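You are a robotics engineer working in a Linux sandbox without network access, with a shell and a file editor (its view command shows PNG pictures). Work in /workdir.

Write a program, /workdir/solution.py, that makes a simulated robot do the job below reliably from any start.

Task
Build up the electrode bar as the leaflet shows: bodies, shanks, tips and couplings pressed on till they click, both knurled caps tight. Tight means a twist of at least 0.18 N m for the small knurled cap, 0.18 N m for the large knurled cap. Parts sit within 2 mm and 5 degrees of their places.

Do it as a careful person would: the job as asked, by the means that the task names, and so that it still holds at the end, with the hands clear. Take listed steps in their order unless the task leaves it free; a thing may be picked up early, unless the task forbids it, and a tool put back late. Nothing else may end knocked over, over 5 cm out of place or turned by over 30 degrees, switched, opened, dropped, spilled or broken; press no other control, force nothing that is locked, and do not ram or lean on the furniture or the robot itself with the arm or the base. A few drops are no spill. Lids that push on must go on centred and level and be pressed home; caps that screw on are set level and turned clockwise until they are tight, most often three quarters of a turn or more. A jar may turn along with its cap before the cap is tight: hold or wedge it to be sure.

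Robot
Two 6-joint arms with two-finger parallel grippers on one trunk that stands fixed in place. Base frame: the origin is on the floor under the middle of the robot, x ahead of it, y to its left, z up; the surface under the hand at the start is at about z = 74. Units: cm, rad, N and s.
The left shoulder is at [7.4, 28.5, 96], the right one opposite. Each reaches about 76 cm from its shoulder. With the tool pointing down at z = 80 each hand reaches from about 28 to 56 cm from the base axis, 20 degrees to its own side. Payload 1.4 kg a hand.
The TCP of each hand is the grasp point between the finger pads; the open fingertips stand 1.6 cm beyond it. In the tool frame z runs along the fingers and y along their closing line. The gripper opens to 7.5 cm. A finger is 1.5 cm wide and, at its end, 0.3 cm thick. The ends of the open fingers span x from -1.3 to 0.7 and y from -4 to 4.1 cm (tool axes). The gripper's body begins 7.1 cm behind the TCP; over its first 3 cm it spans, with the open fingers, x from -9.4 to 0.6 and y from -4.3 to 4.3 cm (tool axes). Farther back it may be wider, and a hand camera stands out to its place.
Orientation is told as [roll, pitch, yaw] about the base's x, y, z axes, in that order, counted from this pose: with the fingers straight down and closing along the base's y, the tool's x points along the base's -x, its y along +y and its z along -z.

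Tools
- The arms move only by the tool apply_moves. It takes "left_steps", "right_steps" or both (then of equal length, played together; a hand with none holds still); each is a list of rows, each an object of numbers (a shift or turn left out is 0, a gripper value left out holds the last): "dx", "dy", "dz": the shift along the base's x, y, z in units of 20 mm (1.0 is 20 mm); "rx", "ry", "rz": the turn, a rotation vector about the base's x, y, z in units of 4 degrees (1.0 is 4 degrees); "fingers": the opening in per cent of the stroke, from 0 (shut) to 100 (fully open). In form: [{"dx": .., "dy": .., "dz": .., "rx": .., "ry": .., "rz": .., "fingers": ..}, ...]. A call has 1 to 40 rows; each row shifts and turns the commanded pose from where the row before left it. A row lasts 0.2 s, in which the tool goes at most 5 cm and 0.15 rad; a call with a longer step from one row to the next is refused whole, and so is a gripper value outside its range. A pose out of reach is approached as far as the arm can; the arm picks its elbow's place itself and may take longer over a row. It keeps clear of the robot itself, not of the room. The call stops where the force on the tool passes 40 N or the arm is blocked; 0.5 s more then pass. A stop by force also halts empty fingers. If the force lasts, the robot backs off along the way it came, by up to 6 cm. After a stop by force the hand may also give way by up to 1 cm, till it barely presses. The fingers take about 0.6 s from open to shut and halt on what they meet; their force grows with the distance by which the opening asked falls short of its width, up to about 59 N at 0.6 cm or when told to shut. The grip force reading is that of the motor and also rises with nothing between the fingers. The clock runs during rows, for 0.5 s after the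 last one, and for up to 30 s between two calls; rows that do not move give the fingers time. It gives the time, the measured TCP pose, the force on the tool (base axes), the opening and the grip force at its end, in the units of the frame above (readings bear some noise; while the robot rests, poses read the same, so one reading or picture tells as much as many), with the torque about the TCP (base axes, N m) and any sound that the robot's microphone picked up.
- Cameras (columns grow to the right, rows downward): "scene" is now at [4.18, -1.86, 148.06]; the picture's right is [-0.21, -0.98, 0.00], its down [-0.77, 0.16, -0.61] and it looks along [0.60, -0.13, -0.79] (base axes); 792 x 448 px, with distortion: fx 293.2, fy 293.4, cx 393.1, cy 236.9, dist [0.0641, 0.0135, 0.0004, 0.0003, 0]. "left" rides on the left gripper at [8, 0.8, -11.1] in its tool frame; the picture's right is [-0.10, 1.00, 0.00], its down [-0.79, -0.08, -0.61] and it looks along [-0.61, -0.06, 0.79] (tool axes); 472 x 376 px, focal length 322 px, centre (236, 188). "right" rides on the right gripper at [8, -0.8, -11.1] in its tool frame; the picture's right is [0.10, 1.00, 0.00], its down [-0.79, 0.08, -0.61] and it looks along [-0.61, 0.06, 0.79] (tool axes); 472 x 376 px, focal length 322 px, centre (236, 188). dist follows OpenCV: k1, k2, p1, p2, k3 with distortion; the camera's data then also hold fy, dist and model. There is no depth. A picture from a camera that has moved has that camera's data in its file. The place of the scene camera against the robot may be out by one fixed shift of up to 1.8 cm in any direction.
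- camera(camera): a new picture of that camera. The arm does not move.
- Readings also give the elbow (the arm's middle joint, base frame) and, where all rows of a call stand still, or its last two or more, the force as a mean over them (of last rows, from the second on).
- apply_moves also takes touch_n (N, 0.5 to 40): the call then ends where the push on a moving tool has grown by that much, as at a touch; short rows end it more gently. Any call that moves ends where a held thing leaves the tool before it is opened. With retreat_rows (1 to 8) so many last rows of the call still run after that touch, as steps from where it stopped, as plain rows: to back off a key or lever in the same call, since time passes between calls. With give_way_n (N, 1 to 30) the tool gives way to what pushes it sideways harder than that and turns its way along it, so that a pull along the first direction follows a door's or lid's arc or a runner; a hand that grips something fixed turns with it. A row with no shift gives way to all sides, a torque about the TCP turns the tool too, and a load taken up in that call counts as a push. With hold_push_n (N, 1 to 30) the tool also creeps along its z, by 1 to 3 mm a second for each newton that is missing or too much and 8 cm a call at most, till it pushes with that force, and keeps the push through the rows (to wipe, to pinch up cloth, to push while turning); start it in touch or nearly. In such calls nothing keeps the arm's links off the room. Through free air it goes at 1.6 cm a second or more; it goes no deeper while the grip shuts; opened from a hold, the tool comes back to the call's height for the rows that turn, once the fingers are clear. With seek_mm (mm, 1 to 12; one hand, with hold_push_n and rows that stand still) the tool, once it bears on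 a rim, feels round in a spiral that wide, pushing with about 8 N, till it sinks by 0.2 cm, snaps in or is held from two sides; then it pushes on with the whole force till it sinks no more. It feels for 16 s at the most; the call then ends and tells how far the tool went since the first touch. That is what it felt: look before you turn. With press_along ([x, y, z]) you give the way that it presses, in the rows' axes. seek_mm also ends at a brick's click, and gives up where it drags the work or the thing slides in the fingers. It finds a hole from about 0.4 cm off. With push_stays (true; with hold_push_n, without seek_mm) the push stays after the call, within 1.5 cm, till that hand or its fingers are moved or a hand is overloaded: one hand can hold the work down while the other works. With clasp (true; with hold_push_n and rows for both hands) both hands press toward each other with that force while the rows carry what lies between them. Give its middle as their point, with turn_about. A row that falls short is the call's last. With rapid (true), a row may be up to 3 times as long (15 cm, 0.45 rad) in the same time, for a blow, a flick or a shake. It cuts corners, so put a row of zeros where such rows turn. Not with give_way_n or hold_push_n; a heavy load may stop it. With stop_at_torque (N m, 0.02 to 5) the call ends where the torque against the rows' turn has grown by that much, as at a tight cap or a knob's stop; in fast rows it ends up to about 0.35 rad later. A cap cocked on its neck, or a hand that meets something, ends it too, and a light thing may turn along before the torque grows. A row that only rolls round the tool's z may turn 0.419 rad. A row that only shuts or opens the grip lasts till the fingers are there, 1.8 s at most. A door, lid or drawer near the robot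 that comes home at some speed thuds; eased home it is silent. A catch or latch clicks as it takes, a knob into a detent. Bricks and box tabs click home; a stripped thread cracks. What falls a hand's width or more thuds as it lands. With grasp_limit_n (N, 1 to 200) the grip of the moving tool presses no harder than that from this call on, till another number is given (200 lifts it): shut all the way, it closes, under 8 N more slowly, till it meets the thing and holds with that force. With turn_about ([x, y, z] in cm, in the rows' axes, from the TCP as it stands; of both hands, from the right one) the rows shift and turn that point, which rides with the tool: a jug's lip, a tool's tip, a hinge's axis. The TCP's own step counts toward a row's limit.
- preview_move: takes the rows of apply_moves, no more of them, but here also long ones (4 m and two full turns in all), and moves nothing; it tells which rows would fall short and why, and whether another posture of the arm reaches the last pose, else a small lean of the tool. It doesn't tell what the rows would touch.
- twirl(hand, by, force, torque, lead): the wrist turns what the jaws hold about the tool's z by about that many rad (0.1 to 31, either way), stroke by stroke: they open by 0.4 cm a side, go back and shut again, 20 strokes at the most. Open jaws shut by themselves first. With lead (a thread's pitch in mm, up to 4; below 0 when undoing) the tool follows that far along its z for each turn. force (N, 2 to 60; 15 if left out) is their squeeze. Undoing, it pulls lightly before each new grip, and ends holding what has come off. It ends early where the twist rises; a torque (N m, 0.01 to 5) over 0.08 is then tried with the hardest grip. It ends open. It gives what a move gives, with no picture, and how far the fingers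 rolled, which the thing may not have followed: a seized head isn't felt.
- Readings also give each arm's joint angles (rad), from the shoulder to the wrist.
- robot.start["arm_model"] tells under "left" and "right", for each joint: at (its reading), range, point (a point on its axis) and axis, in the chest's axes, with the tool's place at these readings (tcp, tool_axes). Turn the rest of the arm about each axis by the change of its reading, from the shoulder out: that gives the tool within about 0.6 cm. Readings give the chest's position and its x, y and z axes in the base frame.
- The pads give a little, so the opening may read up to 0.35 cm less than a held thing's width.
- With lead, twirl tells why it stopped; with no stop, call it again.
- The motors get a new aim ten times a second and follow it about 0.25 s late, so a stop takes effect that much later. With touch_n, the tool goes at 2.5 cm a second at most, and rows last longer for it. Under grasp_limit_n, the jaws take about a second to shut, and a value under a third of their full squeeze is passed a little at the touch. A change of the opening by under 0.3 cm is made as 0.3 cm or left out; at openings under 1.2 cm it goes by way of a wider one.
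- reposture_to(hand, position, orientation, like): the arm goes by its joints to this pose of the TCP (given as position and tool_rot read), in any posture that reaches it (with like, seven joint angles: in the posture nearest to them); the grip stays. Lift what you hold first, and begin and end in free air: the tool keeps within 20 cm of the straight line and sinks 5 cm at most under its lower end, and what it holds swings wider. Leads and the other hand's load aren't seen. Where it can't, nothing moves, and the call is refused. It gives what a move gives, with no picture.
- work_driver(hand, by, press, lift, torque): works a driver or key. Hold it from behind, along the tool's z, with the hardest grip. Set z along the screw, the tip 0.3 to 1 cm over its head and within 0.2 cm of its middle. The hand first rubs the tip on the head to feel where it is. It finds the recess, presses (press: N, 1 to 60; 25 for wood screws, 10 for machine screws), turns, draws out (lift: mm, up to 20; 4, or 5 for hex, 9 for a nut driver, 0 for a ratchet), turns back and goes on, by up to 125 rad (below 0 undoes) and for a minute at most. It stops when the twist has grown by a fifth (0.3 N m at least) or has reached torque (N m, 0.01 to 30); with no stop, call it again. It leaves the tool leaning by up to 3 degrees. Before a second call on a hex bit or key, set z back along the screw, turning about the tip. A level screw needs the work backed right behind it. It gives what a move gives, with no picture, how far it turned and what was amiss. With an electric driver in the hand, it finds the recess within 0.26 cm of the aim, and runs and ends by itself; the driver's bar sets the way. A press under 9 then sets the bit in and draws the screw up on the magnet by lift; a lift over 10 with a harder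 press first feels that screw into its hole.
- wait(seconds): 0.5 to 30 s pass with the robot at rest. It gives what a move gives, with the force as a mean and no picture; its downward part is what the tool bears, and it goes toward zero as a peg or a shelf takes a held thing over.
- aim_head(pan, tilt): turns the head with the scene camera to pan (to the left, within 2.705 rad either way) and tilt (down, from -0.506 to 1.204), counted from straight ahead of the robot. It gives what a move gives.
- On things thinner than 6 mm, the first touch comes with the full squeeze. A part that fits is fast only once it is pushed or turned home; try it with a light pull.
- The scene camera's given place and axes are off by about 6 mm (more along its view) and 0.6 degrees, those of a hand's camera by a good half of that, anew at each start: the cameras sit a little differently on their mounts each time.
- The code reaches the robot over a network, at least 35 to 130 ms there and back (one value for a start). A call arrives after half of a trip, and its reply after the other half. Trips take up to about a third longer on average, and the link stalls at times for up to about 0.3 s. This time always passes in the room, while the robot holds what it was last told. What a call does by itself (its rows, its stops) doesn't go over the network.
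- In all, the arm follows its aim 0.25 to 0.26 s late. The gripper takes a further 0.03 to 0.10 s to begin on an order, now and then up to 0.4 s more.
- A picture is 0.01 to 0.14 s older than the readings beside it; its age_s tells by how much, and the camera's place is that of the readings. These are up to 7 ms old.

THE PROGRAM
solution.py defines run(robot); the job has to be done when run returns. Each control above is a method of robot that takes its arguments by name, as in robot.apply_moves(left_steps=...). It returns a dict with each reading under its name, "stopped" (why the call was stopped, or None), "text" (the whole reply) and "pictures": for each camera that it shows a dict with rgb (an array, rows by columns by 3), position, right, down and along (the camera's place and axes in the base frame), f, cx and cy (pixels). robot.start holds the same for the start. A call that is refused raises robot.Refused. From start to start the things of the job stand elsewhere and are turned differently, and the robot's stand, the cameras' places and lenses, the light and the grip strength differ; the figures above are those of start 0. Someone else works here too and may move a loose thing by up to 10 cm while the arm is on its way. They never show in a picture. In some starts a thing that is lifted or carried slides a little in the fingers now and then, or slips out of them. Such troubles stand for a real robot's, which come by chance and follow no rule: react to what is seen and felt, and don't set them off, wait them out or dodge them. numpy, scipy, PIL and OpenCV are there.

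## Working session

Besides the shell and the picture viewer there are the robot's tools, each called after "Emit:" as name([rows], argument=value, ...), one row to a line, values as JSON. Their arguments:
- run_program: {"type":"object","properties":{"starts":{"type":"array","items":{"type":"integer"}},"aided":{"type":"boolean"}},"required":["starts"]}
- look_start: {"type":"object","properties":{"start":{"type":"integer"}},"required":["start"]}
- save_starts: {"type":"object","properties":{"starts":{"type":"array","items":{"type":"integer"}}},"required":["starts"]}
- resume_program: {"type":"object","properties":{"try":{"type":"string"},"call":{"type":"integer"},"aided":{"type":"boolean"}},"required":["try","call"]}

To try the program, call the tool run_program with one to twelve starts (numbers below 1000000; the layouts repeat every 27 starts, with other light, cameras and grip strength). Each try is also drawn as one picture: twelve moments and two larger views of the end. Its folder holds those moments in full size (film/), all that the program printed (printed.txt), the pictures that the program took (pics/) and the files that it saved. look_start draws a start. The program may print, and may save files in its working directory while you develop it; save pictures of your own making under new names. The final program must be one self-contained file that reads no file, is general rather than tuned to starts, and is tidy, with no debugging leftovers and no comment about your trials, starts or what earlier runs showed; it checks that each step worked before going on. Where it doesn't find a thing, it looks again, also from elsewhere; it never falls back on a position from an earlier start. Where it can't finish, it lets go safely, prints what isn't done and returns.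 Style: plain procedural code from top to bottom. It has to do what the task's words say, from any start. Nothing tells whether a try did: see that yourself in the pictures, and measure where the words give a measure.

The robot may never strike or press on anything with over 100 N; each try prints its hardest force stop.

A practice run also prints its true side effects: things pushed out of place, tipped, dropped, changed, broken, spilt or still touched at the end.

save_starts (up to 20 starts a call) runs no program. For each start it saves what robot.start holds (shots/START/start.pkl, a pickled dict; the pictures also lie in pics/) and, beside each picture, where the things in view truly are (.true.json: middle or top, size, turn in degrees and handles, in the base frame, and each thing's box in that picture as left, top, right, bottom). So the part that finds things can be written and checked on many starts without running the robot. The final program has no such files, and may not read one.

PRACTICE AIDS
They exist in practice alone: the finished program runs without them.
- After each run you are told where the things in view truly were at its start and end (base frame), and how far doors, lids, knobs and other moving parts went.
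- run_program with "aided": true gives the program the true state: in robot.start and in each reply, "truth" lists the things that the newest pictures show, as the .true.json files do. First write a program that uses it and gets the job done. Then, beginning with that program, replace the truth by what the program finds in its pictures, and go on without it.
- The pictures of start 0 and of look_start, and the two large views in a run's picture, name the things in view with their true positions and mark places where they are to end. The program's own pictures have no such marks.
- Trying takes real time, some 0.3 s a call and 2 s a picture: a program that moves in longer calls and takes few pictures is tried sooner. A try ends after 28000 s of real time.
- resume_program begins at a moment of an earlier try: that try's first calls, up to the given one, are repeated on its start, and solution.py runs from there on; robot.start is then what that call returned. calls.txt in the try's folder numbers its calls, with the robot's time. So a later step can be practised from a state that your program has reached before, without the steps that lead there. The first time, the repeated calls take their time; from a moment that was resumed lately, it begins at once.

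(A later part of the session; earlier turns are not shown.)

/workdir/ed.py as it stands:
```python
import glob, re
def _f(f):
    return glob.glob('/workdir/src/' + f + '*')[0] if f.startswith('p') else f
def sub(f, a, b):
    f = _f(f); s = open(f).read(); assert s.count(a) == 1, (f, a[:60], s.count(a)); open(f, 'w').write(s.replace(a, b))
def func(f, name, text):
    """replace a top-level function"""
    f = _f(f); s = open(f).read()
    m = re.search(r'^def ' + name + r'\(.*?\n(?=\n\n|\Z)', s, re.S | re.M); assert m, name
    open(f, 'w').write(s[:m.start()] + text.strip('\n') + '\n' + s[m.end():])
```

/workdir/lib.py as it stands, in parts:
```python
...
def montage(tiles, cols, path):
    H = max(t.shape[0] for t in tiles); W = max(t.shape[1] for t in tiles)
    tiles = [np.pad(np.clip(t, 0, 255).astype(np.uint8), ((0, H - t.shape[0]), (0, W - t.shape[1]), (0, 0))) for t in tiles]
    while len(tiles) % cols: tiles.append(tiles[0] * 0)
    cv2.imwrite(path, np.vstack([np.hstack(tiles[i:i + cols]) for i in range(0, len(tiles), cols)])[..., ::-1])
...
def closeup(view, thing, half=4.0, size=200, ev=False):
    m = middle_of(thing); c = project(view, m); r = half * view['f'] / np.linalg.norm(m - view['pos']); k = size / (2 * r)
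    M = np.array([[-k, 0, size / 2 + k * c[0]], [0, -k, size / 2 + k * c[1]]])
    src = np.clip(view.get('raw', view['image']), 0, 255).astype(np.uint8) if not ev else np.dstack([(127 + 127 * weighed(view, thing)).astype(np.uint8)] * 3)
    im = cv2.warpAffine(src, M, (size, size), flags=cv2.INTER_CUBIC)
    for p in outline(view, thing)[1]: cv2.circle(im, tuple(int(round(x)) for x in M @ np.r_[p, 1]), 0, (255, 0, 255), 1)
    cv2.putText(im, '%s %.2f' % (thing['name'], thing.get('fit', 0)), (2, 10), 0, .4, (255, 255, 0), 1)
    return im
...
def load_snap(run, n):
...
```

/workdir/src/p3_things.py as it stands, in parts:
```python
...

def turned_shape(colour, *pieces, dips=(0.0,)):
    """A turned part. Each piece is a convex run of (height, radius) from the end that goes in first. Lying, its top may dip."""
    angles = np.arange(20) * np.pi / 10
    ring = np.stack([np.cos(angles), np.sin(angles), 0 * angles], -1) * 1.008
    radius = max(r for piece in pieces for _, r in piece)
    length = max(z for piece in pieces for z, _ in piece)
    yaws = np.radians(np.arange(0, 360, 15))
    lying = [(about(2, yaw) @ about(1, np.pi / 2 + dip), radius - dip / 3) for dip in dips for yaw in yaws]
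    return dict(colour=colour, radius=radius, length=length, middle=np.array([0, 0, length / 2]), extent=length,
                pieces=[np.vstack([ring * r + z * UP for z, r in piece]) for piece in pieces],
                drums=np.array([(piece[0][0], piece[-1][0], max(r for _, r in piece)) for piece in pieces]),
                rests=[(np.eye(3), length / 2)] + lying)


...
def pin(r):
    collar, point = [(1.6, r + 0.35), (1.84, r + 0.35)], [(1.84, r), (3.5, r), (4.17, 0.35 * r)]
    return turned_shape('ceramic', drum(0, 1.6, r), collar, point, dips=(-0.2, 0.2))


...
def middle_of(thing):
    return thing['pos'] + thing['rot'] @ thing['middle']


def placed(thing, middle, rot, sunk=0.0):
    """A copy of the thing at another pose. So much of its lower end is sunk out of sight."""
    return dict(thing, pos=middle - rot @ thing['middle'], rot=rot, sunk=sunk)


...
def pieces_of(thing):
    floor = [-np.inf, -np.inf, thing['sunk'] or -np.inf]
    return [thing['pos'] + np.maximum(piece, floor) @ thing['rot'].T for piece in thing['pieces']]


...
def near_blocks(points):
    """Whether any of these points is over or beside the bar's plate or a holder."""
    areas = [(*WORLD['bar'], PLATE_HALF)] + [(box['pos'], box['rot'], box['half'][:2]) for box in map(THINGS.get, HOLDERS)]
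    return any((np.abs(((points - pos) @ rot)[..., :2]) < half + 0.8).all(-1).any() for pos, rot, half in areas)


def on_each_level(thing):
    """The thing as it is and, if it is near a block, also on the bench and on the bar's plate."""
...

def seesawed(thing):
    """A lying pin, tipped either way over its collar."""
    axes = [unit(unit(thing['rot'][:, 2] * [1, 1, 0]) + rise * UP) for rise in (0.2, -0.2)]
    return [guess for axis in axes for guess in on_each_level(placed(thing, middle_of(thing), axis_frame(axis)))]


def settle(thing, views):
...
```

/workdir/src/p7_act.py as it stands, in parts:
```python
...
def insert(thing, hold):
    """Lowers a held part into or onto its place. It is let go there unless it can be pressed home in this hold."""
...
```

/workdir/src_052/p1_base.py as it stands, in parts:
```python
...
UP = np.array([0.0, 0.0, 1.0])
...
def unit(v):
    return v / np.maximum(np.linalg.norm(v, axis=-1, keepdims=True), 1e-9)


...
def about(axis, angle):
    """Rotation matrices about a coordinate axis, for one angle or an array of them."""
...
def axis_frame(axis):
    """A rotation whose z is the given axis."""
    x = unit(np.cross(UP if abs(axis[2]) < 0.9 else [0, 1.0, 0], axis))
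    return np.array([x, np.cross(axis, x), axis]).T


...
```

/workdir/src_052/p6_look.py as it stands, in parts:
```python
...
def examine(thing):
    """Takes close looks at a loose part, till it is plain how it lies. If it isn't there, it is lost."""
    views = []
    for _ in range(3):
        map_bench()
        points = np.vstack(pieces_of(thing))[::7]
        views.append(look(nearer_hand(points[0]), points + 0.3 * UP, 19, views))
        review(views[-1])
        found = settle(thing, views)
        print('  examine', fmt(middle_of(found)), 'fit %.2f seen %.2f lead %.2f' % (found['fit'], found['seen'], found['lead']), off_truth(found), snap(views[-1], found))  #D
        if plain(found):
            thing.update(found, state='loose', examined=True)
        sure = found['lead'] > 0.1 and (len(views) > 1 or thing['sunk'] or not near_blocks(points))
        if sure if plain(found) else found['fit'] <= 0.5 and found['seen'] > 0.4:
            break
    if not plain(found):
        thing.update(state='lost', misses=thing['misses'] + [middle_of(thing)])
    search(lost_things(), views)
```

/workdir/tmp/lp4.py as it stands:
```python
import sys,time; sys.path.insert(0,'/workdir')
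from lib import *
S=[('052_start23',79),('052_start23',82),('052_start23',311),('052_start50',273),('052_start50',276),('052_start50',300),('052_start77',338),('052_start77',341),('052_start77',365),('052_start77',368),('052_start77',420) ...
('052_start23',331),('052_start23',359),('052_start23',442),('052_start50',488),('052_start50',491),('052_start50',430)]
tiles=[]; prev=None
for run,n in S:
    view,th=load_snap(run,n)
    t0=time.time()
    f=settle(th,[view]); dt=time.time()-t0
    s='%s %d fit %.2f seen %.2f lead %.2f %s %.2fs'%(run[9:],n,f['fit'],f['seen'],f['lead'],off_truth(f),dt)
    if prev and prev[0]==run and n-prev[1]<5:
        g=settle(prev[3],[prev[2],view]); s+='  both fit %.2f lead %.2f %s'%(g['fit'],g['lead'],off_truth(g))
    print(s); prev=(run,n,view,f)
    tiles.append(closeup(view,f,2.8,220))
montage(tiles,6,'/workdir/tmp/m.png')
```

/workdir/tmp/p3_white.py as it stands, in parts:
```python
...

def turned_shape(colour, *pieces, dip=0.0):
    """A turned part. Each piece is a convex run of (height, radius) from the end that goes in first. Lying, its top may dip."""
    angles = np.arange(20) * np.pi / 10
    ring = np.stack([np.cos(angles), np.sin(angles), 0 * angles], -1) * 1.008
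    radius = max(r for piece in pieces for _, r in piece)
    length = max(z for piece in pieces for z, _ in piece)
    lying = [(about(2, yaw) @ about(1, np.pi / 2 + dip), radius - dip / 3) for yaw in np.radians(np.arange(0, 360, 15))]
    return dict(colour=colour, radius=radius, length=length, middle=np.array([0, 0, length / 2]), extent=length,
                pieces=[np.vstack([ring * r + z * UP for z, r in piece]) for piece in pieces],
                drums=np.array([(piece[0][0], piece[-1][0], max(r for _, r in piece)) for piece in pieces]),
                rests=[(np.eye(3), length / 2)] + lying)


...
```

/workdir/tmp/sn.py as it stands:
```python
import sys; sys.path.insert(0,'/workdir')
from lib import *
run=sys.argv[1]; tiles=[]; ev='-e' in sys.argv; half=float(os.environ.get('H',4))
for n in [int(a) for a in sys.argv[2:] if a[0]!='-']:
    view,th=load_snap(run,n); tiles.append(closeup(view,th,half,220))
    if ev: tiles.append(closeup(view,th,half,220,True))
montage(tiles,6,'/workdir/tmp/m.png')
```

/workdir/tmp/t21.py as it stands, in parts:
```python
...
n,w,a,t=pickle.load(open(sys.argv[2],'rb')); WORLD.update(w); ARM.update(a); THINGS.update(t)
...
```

```bash
cd /workdir; awk '/== large pin/,/== small cap/' runs/053_start104/out.txt | grep "held\|peck" | cut -c1-130 | head -12; head -4 runs/053_start104/out.txt | cut -c1-150; ls runs/053_start104/snap | grep pkl | awk -F. '$1>370 && $1<430' | tr '\n' ' '; H=3.2 python3 tmp/sn.py 053_start104 379 397 401 408 412 529 -e
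```

```text
  held 0.44 (0.05 -0.04 -0.05) -0.3deg T[0.04 0.51 0.39 t79/79] #385 
  held 0.42 (-0.08 -0.03 0.01) -0.1deg T[-0.20 0.73 0.31 t78/79] #388 
  held 0.69 (0.09 -0.03 -0.08) 1.4deg T[-0.06 0.08 0.27 t81/102] #408 
  held 0.66 (-0.01 0.00 0.03) -0.1deg T[-0.22 0.15 -0.05 t0/21] #411 
  peck 1.6 (-0.02 0.00) from (0.05 0.06 2.24) to (0.25 0.09 1.20) F (1.00 0.80 1.90)
  held 0.74 (-0.03 0.01 0.05) 1.2deg T[-0.18 0.29 -0.01 t1/21] #417 
  peck 1.6 (-0.06 0.00) from (0.03 0.00 2.38) to (0.28 0.11 1.16) F (1.00 0.90 1.70)
  held 0.66 (-0.03 0.01 0.04) 1.0deg T[-0.21 0.31 0.02 t0/20] #426 
  peck 1.6 (-0.10 0.00) from (-0.07 0.03 2.21) to (0.19 0.21 1.50) F (1.20 0.60 2.30)
  held 0.68 (-0.03 0.02 0.06) 0.1deg T[-0.07 0.21 0.11 t0/21] #430 
  peck 1.6 (-0.06 -0.08) from (-0.00 -0.00 2.18) to (0.23 0.21 1.40) F (-0.50 1.50 1.60)
  held 0.70 (-0.02 0.02 0.05) 0.6deg T[-0.18 0.19 0.04 t0/21] #436 
  examine (32.4 30.7 75.4) fit 1.00 seen 1.00 lead 1.00 T[0.04 0.30 0.01 t0/0] #80
  examine (47.9 -9.83 75.6) fit 0.49 seen 0.79 lead 0.05 T[0.06 -0.73 0.67 t101/79] #84
  examine (48.4 -8.51 74.9) fit 0.71 seen 1.00 lead 0.18 T[0.58 0.59 0.03 t79/79] #96
  examine (48.4 -8.51 74.9) fit 0.55 seen 1.00 lead 0.01 T[0.58 0.59 0.03 t79/79] #99
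0375.pkl 0379.pkl 0385.pkl 0388.pkl 0397.pkl 0401.pkl 0408.pkl 0411.pkl 0417.pkl 0426.pkl Traceback (most recent call last):
  File "/workdir/tmp/sn.py", line 5, in <module>
    view,th=load_snap(run,n); tiles.append(closeup(view,th,half,220))
            ~~~~~~~~~^^^^^^^
  File "/workdir/lib.py", line 96, in load_snap
    view, w, a, t, thing, truth = pickle.load(open(f'/workdir/runs/{run}/snap/{n:04d}.pkl', 'rb'))
                                              ~~~~^^^^^^^^^^^^^^^^^^^^^^^^^^^^^^^^^^^^^^^^^^^^^^^
FileNotFoundError: [Errno 2] No such file or directory: '/workdir/runs/053_start104/snap/0412.pkl'
```

```bash
cd /workdir; cat > tmp/sn2.py <<'EOF'
import sys; sys.path.insert(0,'/workdir')
from lib import *
run=sys.argv[1]; tiles=[]; half=float(os.environ.get('H',3.2))
for n in [int(a) for a in sys.argv[2:] if a[0]!='-']:
    view,th=load_snap(run,n); tiles.append(closeup(view,th,half,330))
montage(tiles,4,'/workdir/tmp/m.png')
EOF
python3 tmp/sn2.py 053_start104 96 379 385 397 401 408 411 529
```

```text
(no output)
```

View /workdir/tmp/m.png

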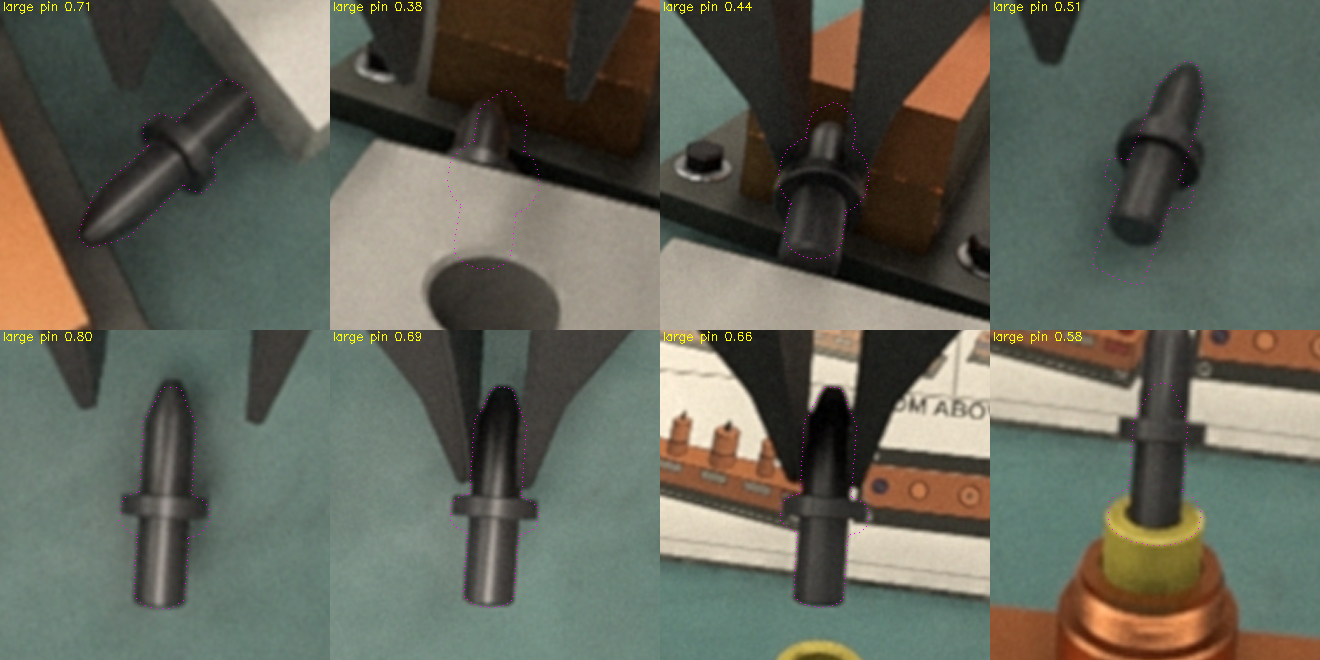

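```bash
cd /workdir; python3 - <<'EOF'
from ed import *
sub('p3','''def turned_shape(colour, *pieces, dips=(0.0,)):''','''def turned_shape(colour, *pieces, dip=0.0):''')
sub('p3','''    lying = [(about(2, yaw) @ about(1, np.pi / 2 + dip), radius - dip / 3) for dip in dips for yaw in yaws]''','''    lying = [(about(2, yaw) @ about(1, np.pi / 2 + dip), radius - dip / 3) for yaw in yaws]''')
sub('p3','''collar, point, dips=(-0.2, 0.2))''','''collar, point, dip=0.24)''')
func('p3','seesawed','''def seesawed(thing):
    """A lying pin rests on its collar and its point. Beside a block the point may be propped up."""
    rises = (-0.24, 0.2) if near_blocks(np.vstack(pieces_of(thing))) else (-0.24,)
    axes = [unit(unit(thing['rot'][:, 2] * [1, 1, 0]) + rise * UP) for rise in rises]
    return [guess for axis in axes for guess in on_each_level(placed(thing, middle_of(thing), axis_frame(axis)))]
''')
sub('p6','''        sure = found['lead'] > 0.1 and (len(views) > 1 or thing['sunk'] or not near_blocks(points))''',
'''        simple = found['fit'] > 0.65 and (thing['sunk'] or not near_blocks(points))
        sure = found['lead'] > 0.1 and (len(views) > 1 or simple)''')
EOF
grep -n "rests" src/p5*.py | cut -c1-170; sed -i "s/^S=\[/S=[('053_start104',397),('053_start104',84),('053_start104',96),('053_start104',99),/" tmp/lp4.py; python3 tmp/lp4.py | head -22
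```

```text
185:    rests = [(rot, height, 3.0 * stands(thing)) for rot, height in thing['rests'][1::2]]
186:    rests += [(about(2, yaw), thing['length'] / 2, 0.0) for yaw in ALL_ROUND[:18:2] if stands(thing)]
187:    places = [placed(thing, np.r_[grid[i], TABLE + height], rot) for i in spots for rot, height, _ in rests]
188:    return places, np.array([costs[i] + extra for i in spots for *_, extra in rests])
104 397 fit 0.84 seen 1.00 lead 0.44 T[0.06 0.25 0.11 t104/104] 0.17s
104 84 fit 0.50 seen 0.82 lead 0.07 T[0.35 -0.41 -0.11 t79/79] 0.50s  both fit 0.84 lead 0.46 T[-8.54 0.25 0.01 t104/79]
104 96 fit 0.70 seen 1.00 lead 0.09 T[0.57 0.59 0.03 t79/79] 0.48s
104 99 fit 0.45 seen 0.88 lead 0.06 T[0.07 0.51 0.02 t103/79] 0.50s  both fit 0.59 lead 0.03 T[0.73 -0.14 -0.59 t102/79]
23 79 fit 0.72 seen 1.00 lead 0.18 T[0.03 0.26 0.02 t79/79] 0.62s
23 82 fit 0.83 seen 1.00 lead 0.19 T[-0.04 0.11 -0.16 t79/79] 0.48s  both fit 0.74 lead 0.19 T[0.06 0.19 0.05 t80/79]
23 311 fit 0.87 seen 1.00 lead 0.49 T[-0.10 0.20 0.11 t104/104] 0.14s
50 273 fit 0.71 seen 1.00 lead 0.16 T[-0.07 0.28 -0.09 t79/79] 0.49s
50 276 fit 0.70 seen 0.81 lead 0.05 T[0.13 0.21 0.02 t79/79] 0.58s  both fit 0.65 lead 0.07 T[0.11 0.23 -0.18 t80/79]
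50 300 fit 0.84 seen 1.00 lead 0.46 T[-0.08 0.25 0.11 t104/104] 0.15s
77 338 fit 0.74 seen 1.00 lead 0.08 T[0.14 0.21 -0.22 t79/79] 0.61s
77 341 fit 0.71 seen 0.84 lead 0.04 T[0.12 0.21 0.02 t79/79] 0.47s  both fit 0.74 lead 0.10 T[0.13 0.17 -0.10 t80/79]
77 365 fit 0.90 seen 1.00 lead 0.35 T[0.02 0.25 0.11 t103/103] 0.16s
77 368 fit 0.83 seen 0.94 lead 0.36 T[-0.04 0.30 0.11 t103/103] 0.16s  both fit 0.87 lead 0.33 T[-0.01 0.27 0.10 t103/103]
77 420 fit 0.89 seen 1.00 lead 0.18 T[0.01 0.29 -0.02 t103/104] 0.16s
77 447 fit 0.89 seen 1.00 lead 0.45 T[0.02 0.32 0.00 t103/104] 0.15s
77 484 fit 0.86 seen 1.00 lead 0.33 T[0.02 0.28 -0.03 t103/104] 0.16s
77 530 fit 0.87 seen 1.00 lead 0.44 T[-0.04 0.13 -0.03 t103/104] 0.15s
104 85 fit 0.58 seen 0.99 lead 0.02 T[0.38 0.32 -0.11 t79/79] 0.51s
104 88 fit 0.60 seen 1.00 lead 0.04 T[0.22 0.23 -0.00 t103/79] 0.47s  both fit 0.57 lead 0.00 T[0.27 0.32 0.11 t79/79]
104 327 fit 0.87 seen 1.00 lead 0.25 T[-0.16 0.27 0.11 t103/104] 0.14s
104 330 fit 0.82 seen 1.00 lead 0.39 T[-0.13 0.24 0.11 t103/104] 0.14s  both fit 0.84 lead 0.34 T[-0.14 0.25 0.11 t103/104]
```

```bash
cd /workdir; grep -v "#D" src/p5_plan.py
```

```text
# ---------------------------------------------------------------------------------------------- planning

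BACK_OFF = 3.5
REGRIP_COST = 2.0
CHANCE = np.random.default_rng(0)
SLANTS = np.radians([0, 10, 20, 30, 40, 48, 55, 68, 90, 112, 125, 138, -12, -25, -40, -48, -55, -68, -90, -112, -125, -138])
ALL_ROUND, LEVEL = np.radians(np.arange(0, 360, 10)), np.radians([90, -90])
PAD = np.array([[0.5, 0, 1.6], [-0.65, 0, 1.6], [-3.1, 0, -1.2], [0.6, 0, -1.2]])


def grip_drum(thing):
    """The stretch of a part that the fingers take: its low end, its high end and its radius."""
    return thing['drums'][-1] - [0, 0.4, 0] if 'pin' in thing['name'] else max(thing['drums'], key=lambda drum: drum[2])


def grasps_of(thing):
    """The ways to hold a part: its pose in the tool frame, the slant of its axis there, and a cost."""
    low, high, radius = grip_drum(thing)
    axis_points = np.arange(low + 0.025, high, 0.05)
    grasps = []
    for slant in SLANTS:
        rot = about(1, slant + np.pi)
        across = rot[:, 0] * np.sign(rot[2, 0])
        overhang = ((PAD[:2] - [-0.15, 0, 1.6]) @ across).max()
        steep = abs(slant) > 0.8
        for beyond in np.unique(np.minimum((0.85, 0.6, 0.3), thing['radius'] - 0.15)) if steep else (0.7,):
            options = []
            for level in np.arange(high + 0.2, low - 0.1, -max(0.25, (high - low) / 12)):
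                pos = np.array([-0.15, 0, 1.6 - ((beyond - overhang) / across[2] if steep else 0.62)]) - level * rot[:, 2]
                x, _, z = (pos + axis_points[:, None] * rot[:, 2]).T
                touching = axis_points[(z < 1.6) & (x < 0.5) & (x > -0.6 - 0.9 * (1.55 - z))]
                clear = 'pin' not in thing['name'] or ((PAD - pos) @ rot[:, 2]).min() > low + 0.35
                if len(touching) >= (12 if radius > 0.5 else 6) and touching.max() - level < 2.6 and clear:
                    cost = 2.5 * max(0, 1.35 - 0.05 * len(touching))
                    cost += steep * (0.2 * abs(touching.mean() - thing['length'] / 2) + 2 * max(0.7 - beyond, 0))
                    options.append(dict(pose=(pos, rot), slant=slant, level=level, width=2 * radius, cost=cost))
            if options:
                best = int(np.argmin([option['cost'] + 0.01 * abs(option['level'] - high + 1.2) for option in options]))
                grasps += [options[i] for i in sorted({0, best // 3, 2 * best // 3, best, (best + len(options)) // 2})]
    return grasps


def present_grasp(thing):
    return dict(pose=thing['grasp'], slant=np.inf, level=0.0, width=ARM[holder_of(thing)]['gap'] + 0.1, cost=0.0)


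def askew(grasp):
    return abs(grasp[1][1, 2]) > 0.2


def holds(hand, places, grasps, lift, turns=ALL_ROUND, dip=0.0):
    """For each place of a part, each grasp and each turn round its axis: the cost, the tool's pose and the opening.

    The hand must be able to lift the part by so much, and its shut fingers must have room to dip by so much.
    In the grasp that it has now, it needs less room, and the fingertips may meet the bench a little before the part does.
    """
    frames = np.array([place['rot'] if place['rot'][2, 2] > 0.9 else axis_frame(place['rot'][:, 2]) for place in places])
    frames = frames[:, None, None] @ about(2, turns)
    shift, spin = (np.array(column)[:, None] for column in zip(*(inverted(*grasp['pose']) for grasp in grasps)))
    pos, rot = compose((np.array([place['pos'] for place in places])[:, None, None], frames), shift, spin)
    cost, gaps = np.full(pos.shape[:3], np.inf), np.zeros(pos.shape[:3])
    index = np.nonzero((rot[..., 2, 2] < -0.5) & (np.abs(rot[..., 2, 1]) < 0.4))
    p, r = pos[index], rot[index]
    away = np.minimum(ease(hand, p + lift * UP, r), ease(hand, *backed(p, r, BACK_OFF)))
    spare_reach = np.minimum(ease(hand, p, r), away + 0.1)
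    index, spare_reach = tuple(i[spare_reach > 0] for i in index), spare_reach[spare_reach > 0]
    p, r, width = pos[index], rot[index], np.array([grasp['width'] for grasp in grasps])[index[1]]
    leeway = np.array([0.6 * np.isinf(grasp['slant']) for grasp in grasps])[index[1]]
    base = 2 * np.maximum(1 - spare_reach, 0) ** 2 + 6 * np.maximum(0.4 - spare_reach, 0)
    base += 2 * (1 + r[:, 2, 2]) + 6 * r[:, 2, 1] ** 2 + shunned(hand, p, r)
    todo = np.ones(len(p), bool)
    for spare, extra in ((1.3, 0), (0.7, 0.8)):
        gap = np.maximum(width + spare, 1.3)
        things, bench = np.full((2, len(p)), -1.0)
        things[todo], bench[todo] = hand_room(p[todo], r[todo], gap[todo])
        scrape, bench = 3 * np.maximum(0.25 - bench, 0), bench + leeway
        clear = (things > -leeway / 4) & (bench > 0)
        things[clear] = np.minimum(things[clear], hand_room(*backed(p[clear], r[clear], 0.5 * BACK_OFF), gap[clear])[0])
        things[clear] = np.minimum(things[clear], hand_room(p[clear] - dip * UP, r[clear], width[clear])[0] + 0.15)
        total = base + extra + 5 * np.maximum(0.6 - things, 0) ** 2 + scrape
        better = (things > -leeway / 4) & (bench > 0) & (total < cost[index])
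        chosen = tuple(i[better] for i in index)
        cost[chosen], gaps[chosen] = total[better], gap[better]
        todo = (np.minimum(things, 3 * bench) > -0.4) & (np.minimum(things, 3 * bench) < 0.3)
    return dict(hand=hand, grasps=grasps, cost=cost + np.array([[grasp['cost']] for grasp in grasps]), pos=pos, rot=rot, gap=gaps)


def hold_in(table, place, grasp, turn_index=None):
    """One hold out of a table, at its best turn unless one is given."""
    at = place, grasp, table['cost'][place, grasp].argmin() if turn_index is None else turn_index
    return dict(hand=table['hand'], grasp=table['grasps'][grasp], cost=table['cost'][at], gap=table['gap'][at],
                tool=(table['pos'][at], table['rot'][at]))


def skin_of(thing):
    return carried(thing['pos'], thing['rot'], np.vstack([surface(piece, 0.3) for piece in thing['pieces']]))


def rate_grips(thing, pos, rot, _):
    """For tool poses round a part: the cost of shutting the fingers there, the spare room, the centred place and the width."""
    x, y, z = np.moveaxis((skin_of(thing) - pos[:, None]) @ rot, -1, 0)
    between = (z < 1.6) & (x < 0.7) & (x > -0.85 - 0.9 * (1.6 - z))
    sides = np.array([(y * between).min(1), (y * between).max(1)])
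    pos, width = pos + sides.mean(0)[:, None] * rot[..., 1], np.ptp(sides, axis=0)
    gap = width + 0.8
    room = np.min([hand_room(pos, rot, gap)[0], *hand_room(*backed(pos, rot, 2), gap), STROKE - gap], axis=0)
    skew = np.arcsin(np.minimum(np.abs(rot[..., 1] @ thing['rot'][:, 2]), 1))
    cost = 2 * np.sin(2 * skew) + (0.5 + 20 * abs(thing['rot'][2, 2])) * skew + 6 * rot[:, 2, 1] ** 2
    return cost + 30 * np.maximum(-0.1 - hand_room(pos, rot, width)[1], 0), room, pos, width


def rate_pushes(thing, pos, rot, shift):
    """The same for shut fingers that go along a part's axis: square to it, and not with their slanted backs ahead."""
    room = np.min([hand_room(pos + share * shift, rot, 0.0) for share in np.linspace(0, 1, 4)], axis=(0, 1))
    ahead = unit(shift) @ rot
    return 8 * ahead[:, 2] ** 2 + 2 * np.maximum(-ahead[:, 0], 0), room, pos, np.zeros(len(pos))


def bred(hand, thing, levels, shift, rate):
    """The best hold that comes of random ones, from which the hand can go on by a shift.

    Each is the tool's yaw, lean and roll, a point of the part's axis between two levels, and that point's place on the pads.
    """
    low, high = np.array([(-4, -0.6, -0.8, levels[0], -1.0, -0.3), (4, 1.15, 0.8, levels[1], 0.4, 1.2)])
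    tries = CHANCE.uniform(low, high, (60000, 6))
    for scatter in (0.06, 0.04, 0.03, 0.02, 0.01, 0):
        rot = tool_rotation(*tries[:, :3].T)
        pos = thing['pos'] + tries[:, 3:4] * thing['rot'][:, 2] - tries[:, 4:5] * rot[..., 0] - (1.6 - tries[:, 5:]) * rot[..., 2]
        spare_reach = np.minimum(ease(hand, pos, rot), ease(hand, pos + shift, rot))
        kept = np.flatnonzero(spare_reach > -0.3)[:2500]
        if not len(kept):
            return dict(cost=np.inf)
        tries, rot, spare_reach = tries[kept], rot[kept], spare_reach[kept]
        cost, room, pos, width = rate(thing, pos[kept], rot, shift)
        depth = np.min([tries[:, 5], 0.5 - tries[:, 4], (tries[:, 4] + 0.6 + 0.9 * tries[:, 5]) / 1.35], axis=0)
        depth += 0.4 * ((width > thing['length']) | (width == 0))
        cost += 2 * np.maximum(1 - spare_reach, 0) ** 2 + 30 * np.maximum(0.35 - spare_reach, 0)
        cost += 8 * np.maximum(0.5 - room, 0) ** 2 + 30 * np.maximum(-room, 0) + 20 * np.maximum(0.6 - depth, 0) ** 2
        cost += 0.3 * np.abs(tries[:, 3] - np.mean(levels)) + shunned(hand, pos, rot)
        order = np.argsort(cost)[:60]
        offspring = CHANCE.normal(np.tile(tries[order], (25, 1)), scatter * (high - low))
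        tries = np.vstack([tries[order], np.clip(offspring, low, high)])
    i = order[0]
    grasp = dict(pose=relative((pos[i], rot[i]), thing['pos'], thing['rot']), slant=np.nan, level=tries[0, 3], width=width[i])
    possible = room[i] > -0.11 and spare_reach[i] > 0.15 and depth[i] > 0.08
    return dict(hand=hand, grasp=grasp, cost=cost[i] if possible else np.inf, gap=width[i] + 0.8, tool=(pos[i], rot[i]))


def cheapest(options):
    return min(options, key=lambda option: option['cost'])


def rough_hold(thing):
    """A hold that only serves to get a part out of a tight spot or in from afar. It may be askew or by the ends."""
    low, high, _ = grip_drum(thing)
    levels = max(low, thing['sunk']) + 0.4, high - 0.4
    return cheapest(bred(hand, thing, levels, lift_of(thing) * UP, rate_grips) for hand in ARM)


def sliding_hold(thing, distance):
    """Where the shut fingers stand to slide a lying part along its axis. The cost is mostly that of taking it afterwards."""
    along = np.sign(distance) * thing['rot'][:, 2]
    if min(room_of(skin_of(thing) + step * along, 0.0)[0].min() for step in np.arange(1, abs(distance) + 1)) < 0:
        return dict(cost=np.inf)
    behind, shift = -2.0 if distance > 0 else thing['length'] + 2, (abs(distance) + 1.5) * along
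    hold = cheapest(bred(hand, thing, (behind, behind), shift, rate_pushes) for hand in ARM)
    afterwards = rough_hold(dict(thing, pos=thing['pos'] + abs(distance) * along))
    return dict(hold, shift=shift, cost=1 + hold['cost'] / 2 + afterwards['cost'])


def free_places(thing):
    """The part at poses in which it could rest on the bench with room round it, and a cost for each."""
    grid = np.stack(np.meshgrid(np.arange(27, 68, 3.0), np.arange(-57, 57, 3.0)), -1).reshape(-1, 2)
    inside = -(grid @ WORLD['floor'][:, :2].T + WORLD['floor'][:, 2]).max(1)
    taken = cv2.distanceTransform((WORLD['heights'][..., 0] == 0).astype(np.uint8), cv2.DIST_L2, 3) * MAP_CELL
    room = taken[heights_at(grid)] - thing['length'] / 2
    distance = np.linalg.norm(grid - middle_of(thing)[:2], axis=1)
    costs = 0.2 * np.maximum(5 - inside, 0) + 0.25 * np.maximum(4 - room, 0) + 0.008 * distance
    spots = [i for i in np.argsort(costs) if inside[i] > 0 and room[i] > 1.5][:90]
    if not spots:
        raise Trouble(f"there is no free place for the {thing['name']}")
    rests = [(rot, height, 3.0 * stands(thing)) for rot, height in thing['rests'][1::2]]
    rests += [(about(2, yaw), thing['length'] / 2, 0.0) for yaw in ALL_ROUND[:18:2] if stands(thing)]
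    places = [placed(thing, np.r_[grid[i], TABLE + height], rot) for i in spots for rot, height, _ in rests]
    return places, np.array([costs[i] + extra for i in spots for *_, extra in rests])


def lever(pos, rot):
    """How far the wrist's first joint is to the side of a tool that pushes down."""
    return np.linalg.norm((rot @ (WRIST_TO_TCP + [0, 0, WRIST]))[..., :2], axis=-1)


def pressing_hold(thing):
    """The hold in which a part on the bar is best pushed down. A tip is taken crosswise to its last hold, which rights it."""
    map_bench([thing['name']])
    grasps, options = [grasp for grasp in grasps_of(thing) if abs(grasp['slant']) < 0.9], []
    for hand in ARM:
        table = holds(hand, [thing], grasps, 0, dip=0.6)
        table['cost'] += 0.25 * lever(table['pos'], table['rot'])
        table['cost'] += 3 * ('tip' in thing['name']) * (table['rot'][..., 1] @ thing['closing']) ** 2
        options.append(hold_in(table, 0, table['cost'][0].min(1).argmin()))
    return cheapest(options)


def turning_hold(thing):
    """The hold from which a cap is best turned clockwise, and the angle of the stroke."""
    map_bench([thing['name']])
    grasps, options = [grasp for grasp in grasps_of(thing) if abs(grasp['slant']) < 0.6], []
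    for hand in ARM:
        table = holds(hand, [thing], grasps, 0, dip=0.6)
        for steps in (3, 6, 9, 12):
            worst = np.max([np.roll(table['cost'][0], i, 1) for i in range(steps + 1)], axis=0)
            worst += np.array([[2 * abs(grasp['slant']) + 12 / steps] for grasp in grasps])
            hold = hold_in(table, 0, *np.unravel_index(worst.argmin(), worst.shape))
            options.append((dict(hold, cost=worst.min()), ALL_ROUND[steps]))
    return min(options, key=lambda option: option[0]['cost'])


def lift_of(thing):
    """How far a part must be lifted to come free."""
    seat = seat_of(thing['name'])
    return 2 + (seat['entries'][0] if np.linalg.norm((thing['pos'] - seat['pos'])[:2]) < 1 else thing['sunk'])


def costs_onward(thing, grasps, pick_cost, final_cost):
    """Free places for a part, the cost of getting it from each to its seat, and the grasps that matter on the way."""
    places, place_cost = free_places(thing)
    resting = np.min([holds(hand, places[::13], grasps, 2, LEVEL)['cost'].min((0, 2)) for hand in ARM], axis=0)
    slants = np.array([grasp['slant'] for grasp in grasps])
    scores = [np.where(slants == slant, cost, np.inf) for slant in set(slants)
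              for cost in (*(np.vstack([pick_cost, final_cost]) + np.minimum(resting, 20)), resting)]
    useful = sorted({int(score.argmin()) for score in scores if np.isfinite(score.min())})
    tables = [holds(hand, places, [grasps[g] for g in useful], 2, LEVEL) for hand in ARM]
    rest_cost = np.array([table['cost'].min(2) for table in tables])
    to_go = (rest_cost + final_cost[:, None, useful]).min((0, 2))
    for _ in range(3):
        leaving = rest_cost + (to_go + place_cost)[:, None] + REGRIP_COST
        to_go = np.minimum(to_go, (rest_cost + leaving.min(1, keepdims=True)).min((0, 2)))
    return places, to_go + place_cost + REGRIP_COST, useful, tables


def makeshift(thing, places, onward):
    """The best way to get a part out of a tight spot, by a rough hold or by sliding it."""
    hold = rough_hold(thing)
    options = [dict(cost=np.inf)]
    if np.isfinite(hold['cost']):
        grasp = dict(hold['grasp'], pose=between_fingers(hold['tool'], thing), slant=np.inf, cost=0.0)
        leaving = holds(hold['hand'], places, [grasp], 2, LEVEL)['cost'][:, 0].min(1) + onward
        options.append(dict(cost=hold['cost'] + min(leaving.min(), onward.min() + 15) + 2, pick=hold))
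    for distance in (6, -6) if hold['cost'] > 9 and abs(thing['rot'][2, 2]) < 0.3 else ():
        push = sliding_hold(thing, distance)
        options.append(dict(cost=push['cost'] + onward.min() + 3, pick=push))
    return cheapest(options)


def plan(thing, seat, holder):
    """The next leg of the cheapest way to get a part to its seat: the hold that takes it, the one that leaves it, and where."""
    map_bench([thing['name']])
    grasps = grasps_of(thing) + ([present_grasp(thing)] if holder else [])
    picks = [holds(hand, [thing], grasps, lift_of(thing)) for hand in ARM]
    rise, dip = (0.0, 0.4) if STEPS[thing['name']][3] else (0.5, 0.4) if 'tube' in thing['name'] else (0.4, 0.0)
    finals = [holds(hand, [dict(seat, pos=seat['pos'] + rise * UP)], grasps, seat['entries'][0] + 1.5, dip=dip) for hand in ARM]
    pick_cost, final_cost = (np.array([table['cost'][0].min(1) for table in tables]) for tables in (picks, finals))
    if holder:
        pick_cost[:] = np.inf
        pick_cost[list(ARM).index(holder), -1] = 0
        final_cost[:, -1] += np.inf if askew(thing['grasp']) else 0
    h, g = np.unravel_index(np.argmin(pick_cost + final_cost), pick_cost.shape)
    best = dict(cost=pick_cost[h, g] + final_cost[h, g], pick=hold_in(picks[h], 0, g), drop=hold_in(finals[h], 0, g), place=None)
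    if best['cost'] < min(pick_cost.min(), 5) + final_cost.min() + REGRIP_COST + 1:
        return best
    places, onward, useful, tables = costs_onward(thing, grasps, pick_cost, final_cost)
    total = np.array([table['cost'].min(2) for table in tables]) + onward[:, None] + pick_cost[:, None, useful]
    h, p, g = np.unravel_index(np.argmin(total), total.shape)
    if total[h, p, g] < best['cost']:
        best = dict(cost=total[h, p, g], pick=hold_in(picks[h], 0, useful[g]), drop=hold_in(tables[h], p, g), place=places[p])
    if not holder and best['cost'] > onward.min() + 6:
        best.update(cheapest([best, makeshift(thing, places, onward)]))
    return best
```

```bash
cd /workdir; grep -v "#D" src/p4_room.py | sed -n 1,120p
```

```text
# ---------------------------------------------------------------------------------------------- room to move

MAP_CORNER, MAP_CELL, MAP_SIZE = np.array([10.0, -85.0]), 0.2, (450, 800)
MAP_RINGS = np.array([0, 0.2, 0.4, 0.6, 1.0, 1.4, 2.0])


def surface(piece, spacing):
    """Points spread over a convex piece."""
    shares = np.array([(i, j, 12 - i - j) for i in range(13) for j in range(13 - i)]) / 12
    points = np.vstack([piece, (shares @ piece[ConvexHull(piece).simplices]).reshape(-1, 3)])
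    kept = []
    while len(points):
        kept.append(points[0])
        points = points[np.linalg.norm(points - points[0], axis=1) > 0.8 * spacing]
    return np.array(kept)


def hand_point_table():
    """Points on the shut hand: x, y, z, the side to which they open, and the room that they need."""
    rows = []
    for i, piece in enumerate(hand_pieces(0, True)):
        spacing, margin = (0.55, 0.12) if i < 2 else (1.2, 0.4) if i < 4 or i > 8 else (2.0, 0.7)
        rows += [(*point, (1 - 2 * (i % 2)) * (i < 6), margin) for point in surface(piece, spacing)]
    return np.array(rows)


HAND_POINTS = hand_point_table()


def hand_points(gap):
    return HAND_POINTS[:, :3] + np.multiply.outer(gap, np.outer(HAND_POINTS[:, 3], [0, 0.5, 0])), HAND_POINTS[:, 4]


def carried(pos, rot, points):
    """Points given in a frame, for one pose of it or an array of poses."""
    return pos[..., None, :] + points @ np.swapaxes(rot, -1, -2)


def map_bench(without=()):
    """Maps the height of all that stands on the bench, and the highest within some distances."""
    heights = np.zeros(MAP_SIZE, np.float32)
    standing = [thing for thing in THINGS.values() if thing['state'] not in ('lost', 'held') and thing['name'] not in without]
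    for piece in bar_pieces() + [piece for thing in standing for piece in pieces_of(dict(thing, sunk=0.0))]:
        cells = (piece[:, :2] - MAP_CORNER) / MAP_CELL
        low, high = np.clip([np.floor(cells.min(0)), np.ceil(cells.max(0)) + 1], 0, MAP_SIZE).astype(int)
        places = np.stack(np.meshgrid(*map(np.arange, low, high), indexing='ij'), -1) * MAP_CELL + MAP_CORNER
        sides, faces = ConvexHull(piece[:, :2]).equations, ConvexHull(piece).equations
        faces = faces[faces[:, 2] > 0.05]
        inside = (places @ sides[:, :2].T + sides[:, 2] < 0.05).all(-1)
        top = ((places @ faces[:, :2].T + faces[:, 3]) / -faces[:, 2]).min(-1)
        window = heights[low[0]:high[0], low[1]:high[1]]
        window[:] = np.maximum(window, top * inside)
    WORLD['heights'] = np.stack([grown(heights, round(ring / MAP_CELL)) for ring in MAP_RINGS], -1)


def heights_at(points):
    index = np.clip(np.rint((points[..., :2] - MAP_CORNER) / MAP_CELL).astype(int), 0, np.array(MAP_SIZE) - 1)
    return index[..., 0], index[..., 1]


def in_sight(points, eyes):
    """Which points are not hidden from these eyes by what stands on the bench."""
    between = [points + step * unit(eyes - points) for step in (1.5, 3, 5)]
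    return np.all([on_ray[..., 2] > WORLD['heights'][(*heights_at(on_ray), 0)] for on_ray in between], axis=0)


def room_of(points, margins):
    """For each point, how much more room it has than it needs: to the things, and to the bench."""
    rows, columns = heights_at(points)
    near = points[..., 2] < WORLD['heights'][rows, columns, -1] + 2
    above = points[near][:, 2:] - WORLD['heights'][rows[near], columns[near]]
    aside, distance = np.r_[0, MAP_RINGS[1:] + MAP_RINGS[:-1]] / 2, np.full(near.shape, 2.0)
    distance[near] = np.hypot(np.maximum(above, 0), aside).min(1) + 0.3 * np.minimum(above[:, 0], 0)
    return np.array([distance, points[..., 2] - TABLE]) - margins


def hand_room(pos, rot, gap, load=None):
    points, margins = hand_points(gap)
    if load is not None:
        extra = carried(*load['grasp'], np.vstack(load['pieces'])[::3])
        points, margins = np.vstack([points, extra]), np.r_[margins, np.full(len(extra), 0.3)]
    return room_of(carried(pos, rot, points), margins).min(-1)


def motor_room(hand, pos, rot, q):
    """The spare room under the motor that stands out from the wrist."""
    link = about(2, -SIDE[hand] * q[..., 0]) @ about(1, q[..., 1:4].sum(-1))
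    points = carried(pos - rot @ WRIST_TO_TCP, link, np.array(list(product((-5, -7.8), (-1.5, 1.5), [0]))))
    return (points[..., 2] - 3.7 - WORLD['heights'][(*heights_at(points), -1)]).min(-1)


def room_between_hands(pos, rot, gap, other_gap):
    """The spare room of a hand at poses given in the other hand's tool frame."""
    points, margins = hand_points(gap)
    points = carried(pos, rot, points).astype(np.float32)
    hulls = map(ConvexHull, hand_pieces(other_gap, True))
    planes = [np.unique(hull.equations.round(4), axis=0).astype(np.float32) for hull in hulls]
    return (np.min([(points @ faces[:, :3].T + faces[:, 3]).max(-1) for faces in planes], axis=0) - margins).min(-1)


def room_between_arms(hand, q, other_q):
    """The spare room between the arms' links."""
    links = []
    for name, angles in ((hand, q), (OTHER[hand], other_q)):
        _, rot, joints, _ = true_chain(name, angles)
        ends = np.vstack([joints[1:5], joints[4] + 6 * rot[:, 2]])
        links.append(np.vstack([np.linspace(a, b, 5) for a, b in zip(ends, ends[1:])]))
    return np.linalg.norm(links[0][:, None] - links[1], axis=2).min() - 13


def relative(frame, pos, rot):
    """Poses as seen from a frame."""
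    return (pos - frame[0]) @ frame[1], frame[1].T @ rot


def compose(frame, pos, rot):
    return frame[0] + (frame[1] @ pos[..., None])[..., 0], frame[1] @ rot
```

```bash
cd /workdir; awk '/== blue coupling/,/== red coupling/' runs/053_start23/out.txt | cut -c1-130 | grep -v "^  held" | awk 'NR<28 || /TROUBLE|plan|seat|take|examine|in \(/' | head -64
```

```text
== blue coupling t 1503.9
  examine (46.2 26.9 75.3) fit 0.99 seen 1.00 lead 0.19 T[-0.02 -0.01 0.35 t90/90] #901
  examine (46.2 27.0 75.1) fit 0.95 seen 1.00 lead 0.20 T[0.01 0.11 0.09 t90/90] #904
  bred rate_grips left cost 2.7 reach 1.65 room 0.38 depth 0.53 width 4.6 (91.6 9.88 -0.79) (1.93 -0.03 0.55)
  bred rate_grips right cost 14.4 reach 0.54 room -0.17 depth 0.32 width 2.0 (147.6 -4.06 -43.8) (3.15 0.18 0.34)
  plan 9.9 l snan l1.9 c2.7 yaw92 -> l s0 l3.5 c1.8 yaw40 
  take 0.94 0.69 (0.13 -0.24 0.36) T[0.14 -0.14 0.45 t90/90] #908
  #911 shut 4.57 err (-0.10 0.06 -0.19) 0.5deg gap 3.64
  plan 5.2 l sinf l0.0 c0.0 yaw91 -> l sinf l0.0 c0.2 yaw27 (36.0 21.0 75.0)
  #918 down err (-0.09 0.00 0.22) 0.3deg gap 3.64
  examine (36.1 21.7 75.0) fit 0.71 seen 1.00 lead 0.22 T[0.03 0.25 -0.02 t90/90] #925
  plan 2.6 l s55 l3.0 c1.1 yaw-93 -> l s55 l3.0 c1.5 yaw-80 
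  take 0.72 0.72 (-0.13 0.08 0.02) T[-0.10 0.33 0.00 t89/90] #929
  #932 shut 1.96 err (-0.08 0.06 -0.08) 0.4deg gap 1.84
  plan 0.9 l sinf l0.0 c0.3 yaw-92 -> l sinf l0.0 c0.9 yaw-80 
  seat (0.03 -0.09 0.06) (-0.38 0.04)
  peck 1.35 (0.62 0.02) from (0.03 -0.02 1.82) to (0.17 -0.10 1.10) F (-0.90 -0.60 10.0)
  peck 1.35 (0.03 -0.09) from (0.05 -0.02 1.93) to (-0.13 0.13 0.94) F (0.30 0.20 10.2)
  peck 1.35 (0.03 0.03) from (-0.02 -0.02 1.90) to (-0.12 0.07 0.93) F (-3.20 0.30 11.3)
  peck 1.35 (0.07 -0.29) from (-0.04 -0.05 1.89) to (0.01 -0.03 1.08) F (-0.30 0.40 9.70)
  peck 1.35 (0.07 0.11) from (-0.02 -0.06 1.89) to (-0.16 -0.11 0.97) F (1.30 1.40 10.2)
  peck 1.35 (0.23 -0.13) from (-0.02 0.01 1.86) to (0.07 -0.04 1.08) F (-0.60 -1.60 10.0)
  peck 1.35 (-0.09 0.15) from (-0.02 -0.05 1.89) to (0.01 -0.02 0.95) F (-1.60 -0.90 9.30)
  peck 1.35 (-0.09 -0.33) from (-0.06 -0.03 1.89) to (0.04 0.00 1.09) F (-0.50 -0.40 10.4)
  peck 1.35 (-0.21 -0.01) from (0.03 0.02 1.88) to (0.11 0.08 0.95) F (-0.60 -0.20 10.4)
  peck 1.35 (0.03 0.27) from (-0.06 -0.06 1.92) to (0.06 -0.05 1.09) F (-0.10 0.50 9.20)
  peck 1.35 (-0.17 -0.25) from (0.00 -0.03 1.84) to (0.01 -0.07 1.08) F (0.30 0.90 9.20)
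  TROUBLE the blue coupling doesn't go in 1193
  plan 1.3 l sinf l0.0 c0.9 yaw32 -> l sinf l0.0 c1.3 yaw-29 
  seat (-0.04 -0.03 0.02) (0.34 0.08)
  TROUBLE the blue coupling doesn't go in 1477
  examine (36.0 27.0 75.0) fit 0.98 seen 1.00 lead 0.24 T[0.03 0.27 -0.02 t90/90] #1492
  plan 5.3 l s-90 l2.5 c0.2 yaw-119 -> l s-90 l2.5 c0.2 yaw60 (36.0 27.0 75.0)
  take 0.94 0.96 (0.02 -0.01 0.07) T[0.05 0.25 0.05 t90/90] #1496
  plan 4.9 l sinf l0.0 c0.0 yaw-118 -> l sinf l0.0 c0.0 yaw60 (36.0 27.0 75.0)
  examine (35.9 27.0 75.0) fit 0.98 seen 1.00 lead 0.16 T[0.03 0.32 -0.02 t90/90] #1519
  plan 2.6 l s-40 l2.8 c1.5 yaw61 -> l s-40 l2.8 c1.1 yaw100 
  take 0.90 0.95 (-0.02 -0.00 0.05) T[0.01 0.32 0.03 t92/90] #1523
  plan 0.8 l sinf l0.0 c0.8 yaw61 -> l sinf l0.0 c0.8 yaw100 
  seat (0.03 0.03 -0.04) (-0.01 0.02)
  in (-0.11 0.25 0.31) F (2.10 -0.10 8.70)
```

```bash
cd /workdir; ls runs/053_start23/snap | grep pkl | awk -F. '$1>900 && $1<950' | tr '\n' ' '; python3 tmp/sn2.py 053_start23 904 908 913 925 929 934 938 1492
```

```text
0901.pkl 0904.pkl 0908.pkl 0913.pkl 0916.pkl 0925.pkl 0929.pkl 0934.pkl 0938.pkl 0944.pkl 
```

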